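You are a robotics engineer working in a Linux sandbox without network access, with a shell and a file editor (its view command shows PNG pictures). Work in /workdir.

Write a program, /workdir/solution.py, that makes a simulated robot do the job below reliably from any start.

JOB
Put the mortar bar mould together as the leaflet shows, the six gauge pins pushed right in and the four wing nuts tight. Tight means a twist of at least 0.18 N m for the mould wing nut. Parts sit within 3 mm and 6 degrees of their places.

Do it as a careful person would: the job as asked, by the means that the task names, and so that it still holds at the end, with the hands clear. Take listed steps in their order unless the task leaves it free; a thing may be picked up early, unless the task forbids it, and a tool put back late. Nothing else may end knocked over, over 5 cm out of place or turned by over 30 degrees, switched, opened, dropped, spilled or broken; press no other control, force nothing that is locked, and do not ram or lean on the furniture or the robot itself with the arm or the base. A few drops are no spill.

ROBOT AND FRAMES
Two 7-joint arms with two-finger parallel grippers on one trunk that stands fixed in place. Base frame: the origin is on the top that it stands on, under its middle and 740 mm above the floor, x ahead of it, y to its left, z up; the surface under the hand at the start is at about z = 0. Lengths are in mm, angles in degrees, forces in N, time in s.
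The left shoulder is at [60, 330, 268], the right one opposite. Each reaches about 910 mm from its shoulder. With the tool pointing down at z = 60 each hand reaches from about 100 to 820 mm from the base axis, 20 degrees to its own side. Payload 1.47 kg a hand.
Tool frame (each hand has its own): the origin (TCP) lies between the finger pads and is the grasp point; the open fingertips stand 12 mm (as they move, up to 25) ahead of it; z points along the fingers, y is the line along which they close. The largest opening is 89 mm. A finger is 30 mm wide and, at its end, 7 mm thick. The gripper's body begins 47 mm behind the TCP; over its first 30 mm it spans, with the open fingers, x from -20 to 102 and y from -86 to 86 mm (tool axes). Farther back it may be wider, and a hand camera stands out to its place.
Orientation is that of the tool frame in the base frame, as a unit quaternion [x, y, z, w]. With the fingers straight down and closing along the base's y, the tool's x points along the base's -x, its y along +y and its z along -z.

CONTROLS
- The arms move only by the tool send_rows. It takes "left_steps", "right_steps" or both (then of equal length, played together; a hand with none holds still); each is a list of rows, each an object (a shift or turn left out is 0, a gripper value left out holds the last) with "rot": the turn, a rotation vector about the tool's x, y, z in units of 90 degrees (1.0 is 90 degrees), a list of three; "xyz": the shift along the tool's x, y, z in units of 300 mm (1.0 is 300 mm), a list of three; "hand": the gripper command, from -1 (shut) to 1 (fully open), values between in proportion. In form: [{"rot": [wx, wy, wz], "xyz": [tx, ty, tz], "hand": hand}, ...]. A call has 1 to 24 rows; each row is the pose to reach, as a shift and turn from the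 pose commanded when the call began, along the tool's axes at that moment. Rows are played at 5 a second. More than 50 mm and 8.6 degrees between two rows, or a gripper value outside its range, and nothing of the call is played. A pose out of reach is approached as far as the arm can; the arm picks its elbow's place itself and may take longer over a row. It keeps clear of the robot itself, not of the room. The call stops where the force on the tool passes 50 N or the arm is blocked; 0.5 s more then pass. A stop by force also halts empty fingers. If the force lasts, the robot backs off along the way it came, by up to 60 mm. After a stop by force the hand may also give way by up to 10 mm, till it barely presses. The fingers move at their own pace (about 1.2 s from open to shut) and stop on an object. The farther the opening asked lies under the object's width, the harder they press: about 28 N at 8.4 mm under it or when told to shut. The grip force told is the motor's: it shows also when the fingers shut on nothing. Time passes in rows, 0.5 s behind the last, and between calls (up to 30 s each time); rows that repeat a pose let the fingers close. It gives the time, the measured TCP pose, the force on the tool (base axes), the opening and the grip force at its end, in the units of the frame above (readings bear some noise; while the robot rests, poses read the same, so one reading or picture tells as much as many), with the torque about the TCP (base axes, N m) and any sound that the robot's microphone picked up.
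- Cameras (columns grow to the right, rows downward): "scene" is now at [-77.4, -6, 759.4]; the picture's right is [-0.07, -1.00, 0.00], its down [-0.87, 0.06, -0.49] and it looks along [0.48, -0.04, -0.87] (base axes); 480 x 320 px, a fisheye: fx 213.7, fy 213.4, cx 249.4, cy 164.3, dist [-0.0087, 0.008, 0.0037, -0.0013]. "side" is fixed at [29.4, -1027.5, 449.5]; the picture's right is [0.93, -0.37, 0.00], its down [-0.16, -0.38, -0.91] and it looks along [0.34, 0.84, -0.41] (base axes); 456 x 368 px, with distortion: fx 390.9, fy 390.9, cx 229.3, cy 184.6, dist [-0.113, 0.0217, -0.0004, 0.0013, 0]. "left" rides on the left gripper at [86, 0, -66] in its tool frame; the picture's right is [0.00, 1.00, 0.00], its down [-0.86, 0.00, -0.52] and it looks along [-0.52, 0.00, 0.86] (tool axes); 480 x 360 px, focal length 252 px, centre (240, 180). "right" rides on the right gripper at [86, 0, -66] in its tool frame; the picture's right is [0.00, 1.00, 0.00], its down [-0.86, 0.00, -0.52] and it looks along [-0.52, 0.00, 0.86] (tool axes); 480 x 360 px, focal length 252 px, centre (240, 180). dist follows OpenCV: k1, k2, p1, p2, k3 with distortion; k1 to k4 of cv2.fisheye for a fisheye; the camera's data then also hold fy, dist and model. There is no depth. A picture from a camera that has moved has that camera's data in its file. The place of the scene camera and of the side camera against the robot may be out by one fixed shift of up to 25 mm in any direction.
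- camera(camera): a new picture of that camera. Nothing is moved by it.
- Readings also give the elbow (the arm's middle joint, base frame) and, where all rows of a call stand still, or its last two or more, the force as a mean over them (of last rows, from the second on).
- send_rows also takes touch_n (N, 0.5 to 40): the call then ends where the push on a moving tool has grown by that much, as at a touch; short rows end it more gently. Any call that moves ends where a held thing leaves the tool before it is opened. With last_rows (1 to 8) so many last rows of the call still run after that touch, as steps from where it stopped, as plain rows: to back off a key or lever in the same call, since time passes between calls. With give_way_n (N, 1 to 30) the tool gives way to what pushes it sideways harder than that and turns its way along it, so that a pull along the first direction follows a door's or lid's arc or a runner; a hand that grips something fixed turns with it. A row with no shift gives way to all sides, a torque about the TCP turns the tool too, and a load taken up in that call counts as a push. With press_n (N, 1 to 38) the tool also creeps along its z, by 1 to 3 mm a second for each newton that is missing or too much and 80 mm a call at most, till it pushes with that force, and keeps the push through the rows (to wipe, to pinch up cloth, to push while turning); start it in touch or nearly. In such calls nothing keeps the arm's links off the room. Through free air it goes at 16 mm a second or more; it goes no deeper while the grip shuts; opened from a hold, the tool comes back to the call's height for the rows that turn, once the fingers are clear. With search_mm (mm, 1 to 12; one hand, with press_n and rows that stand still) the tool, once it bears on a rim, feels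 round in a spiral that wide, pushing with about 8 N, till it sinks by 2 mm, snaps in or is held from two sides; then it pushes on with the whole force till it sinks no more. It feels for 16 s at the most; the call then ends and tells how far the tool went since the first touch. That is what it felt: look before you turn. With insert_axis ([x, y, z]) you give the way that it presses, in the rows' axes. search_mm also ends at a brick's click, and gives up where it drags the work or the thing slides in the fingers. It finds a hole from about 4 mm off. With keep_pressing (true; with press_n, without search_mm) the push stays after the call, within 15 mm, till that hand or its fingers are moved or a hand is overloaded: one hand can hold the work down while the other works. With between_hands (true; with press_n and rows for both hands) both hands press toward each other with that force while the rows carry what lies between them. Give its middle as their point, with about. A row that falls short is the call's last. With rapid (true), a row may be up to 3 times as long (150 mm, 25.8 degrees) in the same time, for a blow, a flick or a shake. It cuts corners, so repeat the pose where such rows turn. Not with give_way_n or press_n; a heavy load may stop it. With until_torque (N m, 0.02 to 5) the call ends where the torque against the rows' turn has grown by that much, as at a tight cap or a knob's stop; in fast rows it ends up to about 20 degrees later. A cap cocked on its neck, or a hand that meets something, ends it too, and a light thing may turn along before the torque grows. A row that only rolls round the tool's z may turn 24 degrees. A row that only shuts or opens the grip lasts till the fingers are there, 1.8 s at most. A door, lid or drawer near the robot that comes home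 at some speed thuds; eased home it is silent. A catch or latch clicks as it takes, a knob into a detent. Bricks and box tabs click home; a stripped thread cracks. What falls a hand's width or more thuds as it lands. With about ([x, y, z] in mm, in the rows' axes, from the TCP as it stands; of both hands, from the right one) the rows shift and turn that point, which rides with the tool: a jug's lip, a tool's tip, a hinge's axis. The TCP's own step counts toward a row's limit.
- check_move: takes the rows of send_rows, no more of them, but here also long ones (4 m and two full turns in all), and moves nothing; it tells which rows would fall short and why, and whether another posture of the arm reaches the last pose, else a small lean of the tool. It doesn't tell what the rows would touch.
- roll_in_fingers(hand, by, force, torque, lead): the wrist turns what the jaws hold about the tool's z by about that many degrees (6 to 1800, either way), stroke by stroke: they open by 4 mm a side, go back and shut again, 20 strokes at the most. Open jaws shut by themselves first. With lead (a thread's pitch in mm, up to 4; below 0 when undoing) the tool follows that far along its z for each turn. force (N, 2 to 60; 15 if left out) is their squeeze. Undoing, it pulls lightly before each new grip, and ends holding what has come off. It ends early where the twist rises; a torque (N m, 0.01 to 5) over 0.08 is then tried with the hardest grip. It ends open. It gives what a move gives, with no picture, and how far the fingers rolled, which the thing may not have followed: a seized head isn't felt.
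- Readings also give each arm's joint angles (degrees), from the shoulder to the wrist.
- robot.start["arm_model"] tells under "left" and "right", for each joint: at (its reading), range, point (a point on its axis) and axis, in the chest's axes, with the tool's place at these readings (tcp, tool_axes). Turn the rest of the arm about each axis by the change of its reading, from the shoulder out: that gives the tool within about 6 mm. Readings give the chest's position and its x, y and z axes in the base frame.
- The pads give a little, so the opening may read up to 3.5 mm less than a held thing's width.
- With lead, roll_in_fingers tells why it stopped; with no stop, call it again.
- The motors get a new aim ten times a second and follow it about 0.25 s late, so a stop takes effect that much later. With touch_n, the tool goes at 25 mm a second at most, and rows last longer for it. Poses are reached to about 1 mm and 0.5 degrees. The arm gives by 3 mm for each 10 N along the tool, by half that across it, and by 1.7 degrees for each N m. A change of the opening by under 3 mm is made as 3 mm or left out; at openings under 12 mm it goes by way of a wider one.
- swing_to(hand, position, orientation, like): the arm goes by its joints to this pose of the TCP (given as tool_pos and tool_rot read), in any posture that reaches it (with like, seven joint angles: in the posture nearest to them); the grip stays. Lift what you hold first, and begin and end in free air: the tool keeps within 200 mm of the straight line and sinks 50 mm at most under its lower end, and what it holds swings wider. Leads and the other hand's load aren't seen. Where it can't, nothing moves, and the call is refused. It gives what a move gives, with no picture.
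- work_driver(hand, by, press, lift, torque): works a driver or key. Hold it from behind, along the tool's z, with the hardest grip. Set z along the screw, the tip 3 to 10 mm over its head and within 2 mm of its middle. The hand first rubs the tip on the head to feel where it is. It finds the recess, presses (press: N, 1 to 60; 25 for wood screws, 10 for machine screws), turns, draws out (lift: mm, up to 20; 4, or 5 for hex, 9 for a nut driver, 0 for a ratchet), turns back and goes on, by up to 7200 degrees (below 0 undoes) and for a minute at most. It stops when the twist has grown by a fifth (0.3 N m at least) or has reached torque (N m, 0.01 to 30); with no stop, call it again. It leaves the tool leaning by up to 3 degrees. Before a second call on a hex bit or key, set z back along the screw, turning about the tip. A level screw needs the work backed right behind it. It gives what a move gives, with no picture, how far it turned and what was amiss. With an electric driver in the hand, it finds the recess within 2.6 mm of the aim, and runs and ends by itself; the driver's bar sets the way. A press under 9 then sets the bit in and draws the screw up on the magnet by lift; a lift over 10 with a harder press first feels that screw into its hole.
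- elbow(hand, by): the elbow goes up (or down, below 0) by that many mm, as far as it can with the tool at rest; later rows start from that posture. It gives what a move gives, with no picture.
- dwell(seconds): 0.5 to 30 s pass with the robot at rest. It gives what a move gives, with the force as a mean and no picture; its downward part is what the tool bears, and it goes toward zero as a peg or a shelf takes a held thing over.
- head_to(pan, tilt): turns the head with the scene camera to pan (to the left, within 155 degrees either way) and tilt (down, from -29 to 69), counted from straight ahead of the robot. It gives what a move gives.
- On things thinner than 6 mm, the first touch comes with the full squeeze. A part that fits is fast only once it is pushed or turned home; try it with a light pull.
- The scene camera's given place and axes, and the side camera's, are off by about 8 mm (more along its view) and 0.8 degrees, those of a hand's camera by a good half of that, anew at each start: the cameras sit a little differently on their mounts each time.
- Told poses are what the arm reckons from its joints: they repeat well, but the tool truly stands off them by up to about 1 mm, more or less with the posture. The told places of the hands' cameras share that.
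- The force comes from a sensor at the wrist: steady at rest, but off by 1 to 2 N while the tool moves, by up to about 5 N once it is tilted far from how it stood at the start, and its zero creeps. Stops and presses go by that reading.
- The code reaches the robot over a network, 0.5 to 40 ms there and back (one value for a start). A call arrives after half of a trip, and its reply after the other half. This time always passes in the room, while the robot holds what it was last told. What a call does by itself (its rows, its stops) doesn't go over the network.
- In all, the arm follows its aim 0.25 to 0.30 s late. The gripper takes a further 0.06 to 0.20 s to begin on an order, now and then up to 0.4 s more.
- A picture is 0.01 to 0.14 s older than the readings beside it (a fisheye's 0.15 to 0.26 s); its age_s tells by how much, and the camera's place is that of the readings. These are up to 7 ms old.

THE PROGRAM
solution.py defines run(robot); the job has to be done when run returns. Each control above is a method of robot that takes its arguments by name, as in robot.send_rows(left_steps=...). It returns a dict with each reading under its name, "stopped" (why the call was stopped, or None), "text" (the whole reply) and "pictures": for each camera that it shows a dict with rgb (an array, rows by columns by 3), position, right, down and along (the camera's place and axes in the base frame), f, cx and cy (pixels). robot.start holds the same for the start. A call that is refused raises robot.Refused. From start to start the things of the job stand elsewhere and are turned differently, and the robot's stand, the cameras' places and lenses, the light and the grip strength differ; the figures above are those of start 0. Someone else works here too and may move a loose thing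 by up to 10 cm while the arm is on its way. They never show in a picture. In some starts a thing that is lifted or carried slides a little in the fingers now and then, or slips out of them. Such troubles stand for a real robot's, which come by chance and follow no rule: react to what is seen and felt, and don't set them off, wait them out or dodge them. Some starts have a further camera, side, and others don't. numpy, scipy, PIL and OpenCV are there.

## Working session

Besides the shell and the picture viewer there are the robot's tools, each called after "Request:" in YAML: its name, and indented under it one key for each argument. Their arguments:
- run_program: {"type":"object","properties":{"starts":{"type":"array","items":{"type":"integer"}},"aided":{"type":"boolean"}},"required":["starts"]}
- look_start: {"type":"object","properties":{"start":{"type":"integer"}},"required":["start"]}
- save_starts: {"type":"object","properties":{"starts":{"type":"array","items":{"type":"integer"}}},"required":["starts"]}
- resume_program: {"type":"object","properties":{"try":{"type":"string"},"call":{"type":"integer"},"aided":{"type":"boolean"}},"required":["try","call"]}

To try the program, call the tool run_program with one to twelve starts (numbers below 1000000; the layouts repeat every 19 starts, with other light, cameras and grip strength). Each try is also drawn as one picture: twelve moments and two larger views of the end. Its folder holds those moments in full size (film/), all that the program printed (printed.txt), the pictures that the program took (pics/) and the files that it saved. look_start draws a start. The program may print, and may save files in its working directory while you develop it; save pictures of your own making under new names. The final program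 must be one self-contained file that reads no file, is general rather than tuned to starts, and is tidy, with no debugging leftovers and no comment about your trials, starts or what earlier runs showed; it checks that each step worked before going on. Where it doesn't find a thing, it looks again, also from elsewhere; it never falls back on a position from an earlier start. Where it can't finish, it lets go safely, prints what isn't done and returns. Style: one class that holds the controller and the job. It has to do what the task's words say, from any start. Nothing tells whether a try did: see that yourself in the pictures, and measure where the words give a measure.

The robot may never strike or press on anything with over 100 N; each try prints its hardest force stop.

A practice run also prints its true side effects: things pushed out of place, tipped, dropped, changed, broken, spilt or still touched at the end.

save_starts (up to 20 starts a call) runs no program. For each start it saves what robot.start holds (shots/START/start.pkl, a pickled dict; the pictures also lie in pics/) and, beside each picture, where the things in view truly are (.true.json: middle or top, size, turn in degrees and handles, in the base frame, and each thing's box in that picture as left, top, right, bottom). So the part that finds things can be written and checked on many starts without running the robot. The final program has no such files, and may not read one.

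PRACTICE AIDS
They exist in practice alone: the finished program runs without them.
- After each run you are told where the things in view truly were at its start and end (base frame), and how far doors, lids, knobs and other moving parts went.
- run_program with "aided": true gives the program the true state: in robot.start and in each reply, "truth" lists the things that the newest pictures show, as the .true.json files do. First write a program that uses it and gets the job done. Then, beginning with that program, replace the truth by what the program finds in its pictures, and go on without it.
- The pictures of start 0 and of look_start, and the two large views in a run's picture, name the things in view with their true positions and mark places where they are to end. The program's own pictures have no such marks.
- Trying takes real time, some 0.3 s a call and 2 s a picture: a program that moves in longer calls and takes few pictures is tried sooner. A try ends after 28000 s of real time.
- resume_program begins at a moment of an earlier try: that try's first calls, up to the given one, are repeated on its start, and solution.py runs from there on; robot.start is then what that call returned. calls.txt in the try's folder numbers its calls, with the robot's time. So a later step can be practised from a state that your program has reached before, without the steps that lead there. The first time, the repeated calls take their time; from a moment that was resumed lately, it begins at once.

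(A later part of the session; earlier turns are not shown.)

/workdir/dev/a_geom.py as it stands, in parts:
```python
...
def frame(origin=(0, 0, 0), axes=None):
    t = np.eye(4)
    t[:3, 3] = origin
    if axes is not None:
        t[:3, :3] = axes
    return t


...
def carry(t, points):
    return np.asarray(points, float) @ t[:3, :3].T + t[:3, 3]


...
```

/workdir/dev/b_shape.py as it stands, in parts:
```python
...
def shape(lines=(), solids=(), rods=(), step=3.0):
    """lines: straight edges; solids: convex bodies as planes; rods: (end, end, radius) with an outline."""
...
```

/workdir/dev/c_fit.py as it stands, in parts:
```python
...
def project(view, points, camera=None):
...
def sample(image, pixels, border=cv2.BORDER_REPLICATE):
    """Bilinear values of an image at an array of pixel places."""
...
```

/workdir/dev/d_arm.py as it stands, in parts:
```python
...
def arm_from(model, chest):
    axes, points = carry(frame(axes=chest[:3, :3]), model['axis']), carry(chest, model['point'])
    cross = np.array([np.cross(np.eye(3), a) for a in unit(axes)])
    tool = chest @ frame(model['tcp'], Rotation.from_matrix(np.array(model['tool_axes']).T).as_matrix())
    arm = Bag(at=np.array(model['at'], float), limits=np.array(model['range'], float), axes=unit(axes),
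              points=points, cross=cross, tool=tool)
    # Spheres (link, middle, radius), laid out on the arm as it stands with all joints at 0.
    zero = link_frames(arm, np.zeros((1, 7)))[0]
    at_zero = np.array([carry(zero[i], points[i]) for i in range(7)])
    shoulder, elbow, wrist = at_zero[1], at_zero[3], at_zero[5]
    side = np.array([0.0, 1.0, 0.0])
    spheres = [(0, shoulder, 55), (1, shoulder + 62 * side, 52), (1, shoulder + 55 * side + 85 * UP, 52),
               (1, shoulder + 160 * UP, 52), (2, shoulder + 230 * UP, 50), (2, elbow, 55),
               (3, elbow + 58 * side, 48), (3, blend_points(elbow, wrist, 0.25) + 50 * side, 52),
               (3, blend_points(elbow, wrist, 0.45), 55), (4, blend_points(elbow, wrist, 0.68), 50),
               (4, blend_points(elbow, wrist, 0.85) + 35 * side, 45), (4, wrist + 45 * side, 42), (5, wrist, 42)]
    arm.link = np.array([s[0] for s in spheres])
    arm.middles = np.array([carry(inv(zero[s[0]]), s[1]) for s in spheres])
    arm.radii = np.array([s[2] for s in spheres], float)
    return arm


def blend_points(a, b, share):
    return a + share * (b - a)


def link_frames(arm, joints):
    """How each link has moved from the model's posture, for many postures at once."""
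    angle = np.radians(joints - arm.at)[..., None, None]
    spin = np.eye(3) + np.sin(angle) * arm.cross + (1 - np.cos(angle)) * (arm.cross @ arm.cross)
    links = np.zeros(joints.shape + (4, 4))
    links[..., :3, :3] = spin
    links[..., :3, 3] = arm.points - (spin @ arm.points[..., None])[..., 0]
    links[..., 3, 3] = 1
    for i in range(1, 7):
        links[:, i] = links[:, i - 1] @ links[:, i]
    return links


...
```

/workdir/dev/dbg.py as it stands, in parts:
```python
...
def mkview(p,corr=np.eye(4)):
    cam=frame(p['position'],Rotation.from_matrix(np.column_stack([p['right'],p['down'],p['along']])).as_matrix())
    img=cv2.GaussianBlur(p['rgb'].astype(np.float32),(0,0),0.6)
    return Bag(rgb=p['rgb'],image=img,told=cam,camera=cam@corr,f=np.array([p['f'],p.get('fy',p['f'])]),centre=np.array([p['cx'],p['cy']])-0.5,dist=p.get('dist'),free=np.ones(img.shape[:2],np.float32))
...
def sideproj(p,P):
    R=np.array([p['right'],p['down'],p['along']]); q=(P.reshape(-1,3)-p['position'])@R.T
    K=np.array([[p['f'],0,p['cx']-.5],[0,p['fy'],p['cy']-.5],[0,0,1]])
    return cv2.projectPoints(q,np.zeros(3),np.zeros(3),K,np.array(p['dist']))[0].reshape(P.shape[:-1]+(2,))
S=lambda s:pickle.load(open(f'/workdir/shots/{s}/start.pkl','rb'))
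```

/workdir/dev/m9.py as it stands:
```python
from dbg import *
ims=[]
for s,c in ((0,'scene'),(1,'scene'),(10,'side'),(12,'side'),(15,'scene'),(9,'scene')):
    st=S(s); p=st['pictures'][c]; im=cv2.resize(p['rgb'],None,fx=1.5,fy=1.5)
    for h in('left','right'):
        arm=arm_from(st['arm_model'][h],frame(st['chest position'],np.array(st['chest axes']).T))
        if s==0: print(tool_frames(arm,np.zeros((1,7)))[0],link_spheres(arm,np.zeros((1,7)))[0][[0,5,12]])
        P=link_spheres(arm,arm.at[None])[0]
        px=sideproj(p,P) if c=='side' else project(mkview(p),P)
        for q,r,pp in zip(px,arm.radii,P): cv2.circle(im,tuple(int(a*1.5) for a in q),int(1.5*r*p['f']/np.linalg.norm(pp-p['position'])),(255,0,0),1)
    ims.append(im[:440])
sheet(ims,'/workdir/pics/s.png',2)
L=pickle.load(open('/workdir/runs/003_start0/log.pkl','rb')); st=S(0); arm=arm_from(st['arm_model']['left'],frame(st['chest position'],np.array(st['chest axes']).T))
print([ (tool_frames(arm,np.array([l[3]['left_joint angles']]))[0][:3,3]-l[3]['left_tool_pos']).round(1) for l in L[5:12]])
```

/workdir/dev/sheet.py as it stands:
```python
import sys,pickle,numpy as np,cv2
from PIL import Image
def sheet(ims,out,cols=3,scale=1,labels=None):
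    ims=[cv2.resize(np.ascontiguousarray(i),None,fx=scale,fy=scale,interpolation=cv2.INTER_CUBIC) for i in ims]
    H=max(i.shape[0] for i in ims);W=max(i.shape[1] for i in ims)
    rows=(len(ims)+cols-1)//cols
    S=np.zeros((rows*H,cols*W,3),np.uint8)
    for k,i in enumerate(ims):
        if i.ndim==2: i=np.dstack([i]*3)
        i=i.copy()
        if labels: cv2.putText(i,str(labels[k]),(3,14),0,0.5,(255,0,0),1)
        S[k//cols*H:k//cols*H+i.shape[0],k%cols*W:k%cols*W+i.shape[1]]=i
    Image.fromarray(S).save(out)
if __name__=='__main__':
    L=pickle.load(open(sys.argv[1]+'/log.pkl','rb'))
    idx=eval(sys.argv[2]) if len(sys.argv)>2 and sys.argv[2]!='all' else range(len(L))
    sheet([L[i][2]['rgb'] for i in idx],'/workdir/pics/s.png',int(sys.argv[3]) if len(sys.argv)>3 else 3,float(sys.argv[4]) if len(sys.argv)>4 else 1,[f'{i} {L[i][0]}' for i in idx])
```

View /workdir/pics/s.png

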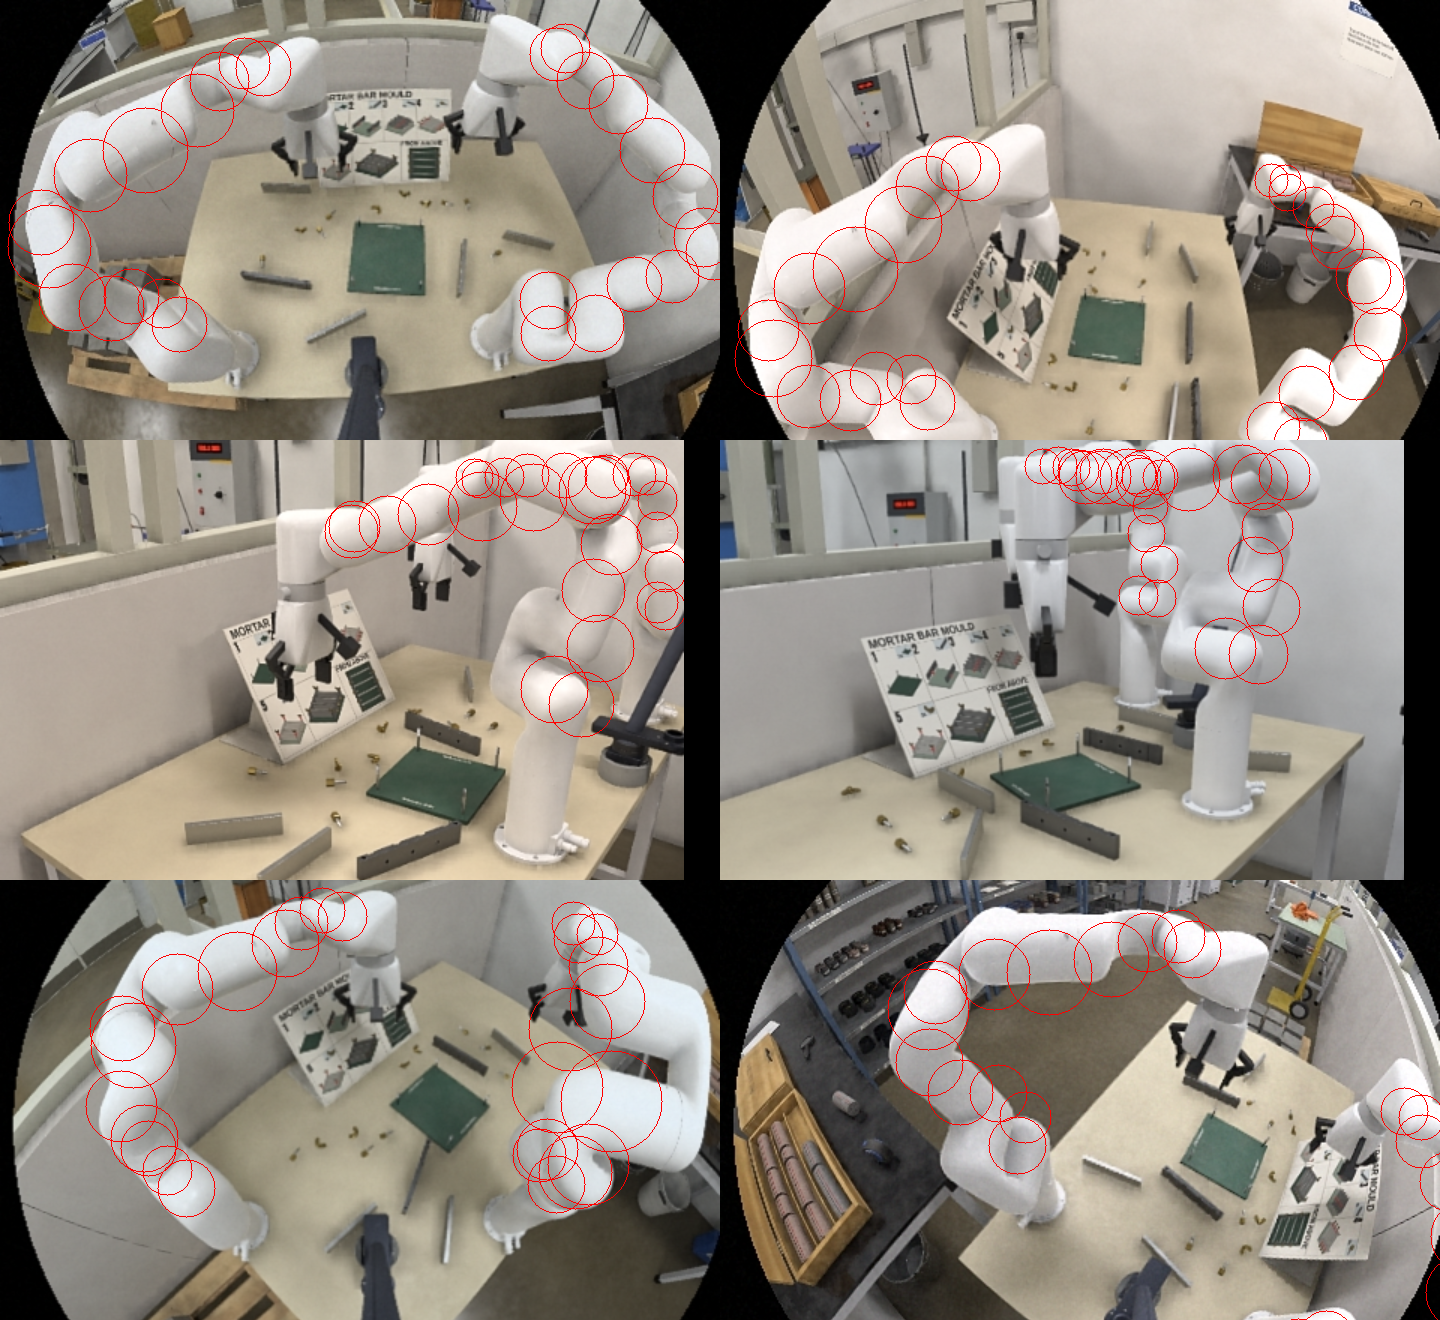

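```bash
cd /workdir/dev; cat > m10.py <<'E'
from dbg import *
# space carving: a voxel of a link is kept where it looks white in (nearly) all pictures
data=[]
for s in range(19):
    st=S(s)
    for c in('scene','side'):
        p=st['pictures'][c]; im=p['rgb'].astype(np.float32); 
        v=mkview(st['pictures']['scene'])
        data.append((st,c,p,im,v))
out=[]
for h in('left','right'):
  rows=[]
  for link,(z0,z1) in ((0,(130,340)),(1,(200,500)),(2,(420,640)),(3,(490,790)),(4,(700,960))):
    g=np.stack(np.meshgrid(np.arange(-60,240,10.),np.arange(-150,150,10.),np.arange(z0,z1,10.),indexing='ij'),-1); g[...,1]+=330 if h=='left' else -330
    n=np.zeros(g.shape[:3]);k=n.copy()
    for st,c,p,im,v in data:
        arm=arm_from(st['arm_model'][h],frame(st['chest position'],np.array(st['chest axes']).T))
        T=inv(link_frames(arm,np.zeros((1,7)))[0][link]); P=carry(T,g)
        px=sideproj(p,P) if c=='side' else project(v,P)
        ok=np.all((px>0)&(px<np.array(im.shape[1::-1])-1),-1)&((P-p['position'])@p['along']>100)
        if c=='side': ok&=((P-p['position'])@p['along'])/np.linalg.norm(P-p['position'],axis=-1)>.75
        col=sample(im,px); ref=np.percentile(im.reshape(-1,3),96,axis=0)
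        rel=col/ref; ok&=col.max(-1)>12
        white=(rel.min(-1)>.55)&(np.abs(np.log((rel[...,0]+.01)/(rel[...,2]+.01)))<.17)
        n+=ok;k+=ok&white
    f=k/np.maximum(n,5)
    a=np.hstack([f.max(1).T[::-1],f.max(0).T[::-1]]); a=(np.clip((a-.75)*4,0,1)*255).astype(np.uint8)
    a=cv2.cvtColor(cv2.resize(a,None,fx=10,fy=10,interpolation=0),cv2.COLOR_GRAY2RGB)
    a[:,125]=a[:,455]=(255,0,0)
    for z in range(150,1000,50):
        if z0<z<z1: a[z1-z-5,::4]=(0,255,0); cv2.putText(a,str(z),(250,z1-z-5),0,.4,(0,255,255))
    a[::4,5::50]=(0,255,0)
    rows.append(a)
  out.append(np.vstack(rows[::-1]))
sheet(out,'/workdir/pics/s.png',2,.85)
E
python3 m10.py
```

```text
(no output)
```

View /workdir/pics/s.png

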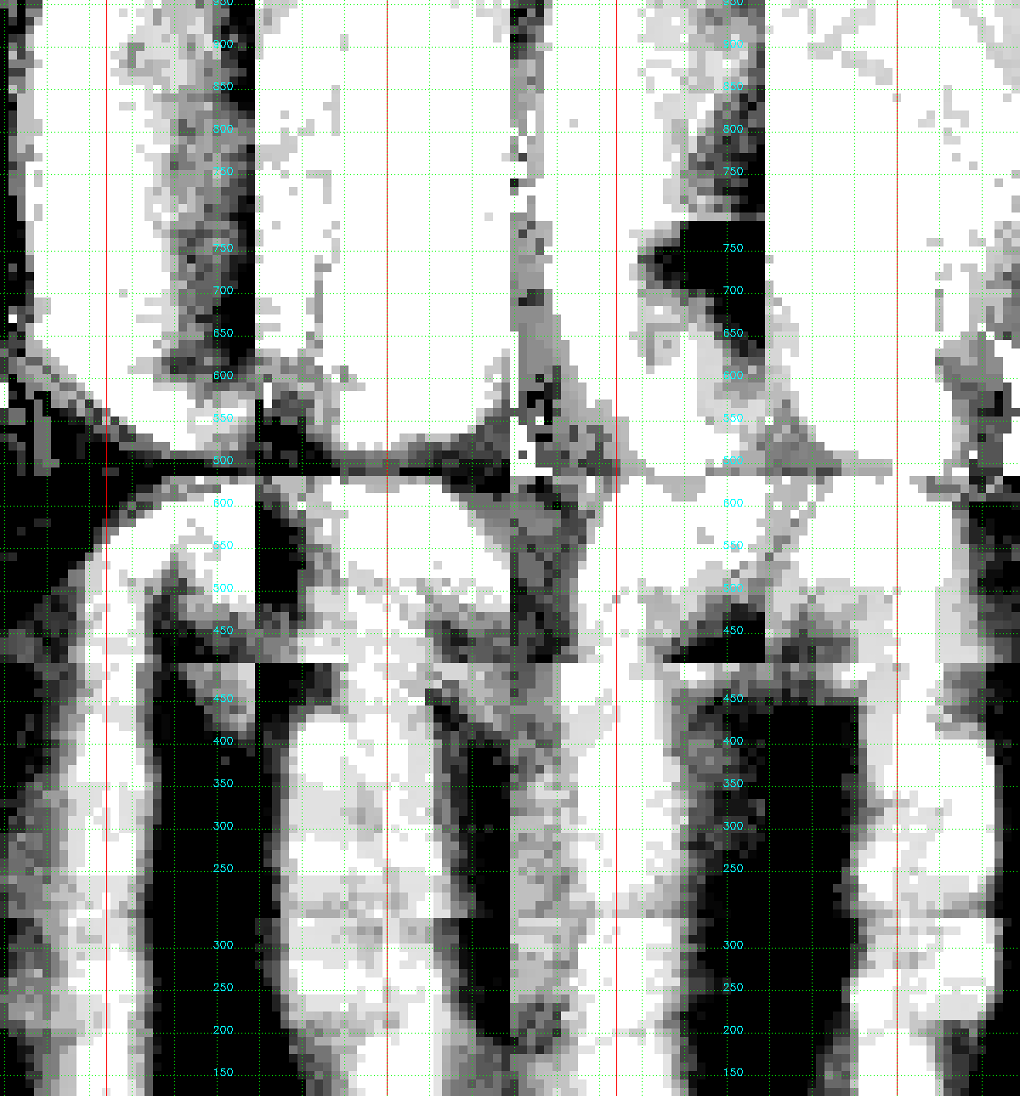

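```bash
cd /workdir/dev; python3 - <<'E'
s=open('d_arm.py').read()
a=s.index("    side = np.array"); b=s.index("    arm.link =")
s=s[:a]+'''    out = np.array([0.0, np.sign(shoulder[1]), 0.0])
    fore = wrist - elbow
    spheres = [(0, shoulder, 52), (1, shoulder - 68 * out, 50), (1, shoulder - 65 * out + 100 * UP, 50),
               (1, shoulder + 140 * UP, 50), (2, shoulder + 220 * UP, 50), (2, elbow, 52),
               (3, elbow + 62 * out, 50), (3, elbow + 62 * out + (-77, 0, 75), 50),
               (3, wrist - 215 * UP, 50), (4, wrist - 140 * UP, 46), (4, wrist - 70 * UP + 45 * out, 42),
               (4, wrist + 48 * out, 42), (5, wrist, 42)]
'''.replace("    fore = wrist - elbow\n","")+s[b:]
a=s.index("def blend_points"); b=s.index("def link_frames")
s=s[:a]+s[b:]
open('d_arm.py','w').write(s)
E
sed -i "s/((0,'scene'),(1,'scene'),(10,'side'),(12,'side'),(15,'scene'),(9,'scene'))/((0,'scene'),(1,'scene'),(10,'side'),(15,'scene'))/; s/if s==0: print.*/print(s,h,arm.at)/" m9.py; python3 m9.py
```

```text
0 left [  39.9   -11.77   -0.91  117.15   -0.2    74.62 -140.98]
0 right [  73.66  -44.61  -40.04  122.88  -27.01   93.89 -139.09]
1 left [  32.05  -31.58   -4.08  125.64   -2.2    85.89 -151.3 ]
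1 right [ -33.38   34.96   46.6    81.49  -25.55   74.34 -165.2 ]
10 left [-59.61 -17.85  34.72 128.17  10.88  67.03 149.5 ]
10 right [  29.65    9.4    11.38   95.45   -1.91   75.32 -138.6 ]
15 left [  31.29    9.57    9.77   94.79   -1.71   75.8  -138.63]
15 right [-66.26 -25.29  42.75 117.11  16.98  82.31 151.32]
[array([-0.5, -0.3, -0.3]), array([-0.2,  0. , -0.5]), array([-0.4, -0.1, -0.1]), array([-0.7, -0.9,  0.5]), array([-0.4,  0.1, -0.8]), array([-0. ,  0.1,  0.3]), array([-0. ,  0.3, -0.1])]
```

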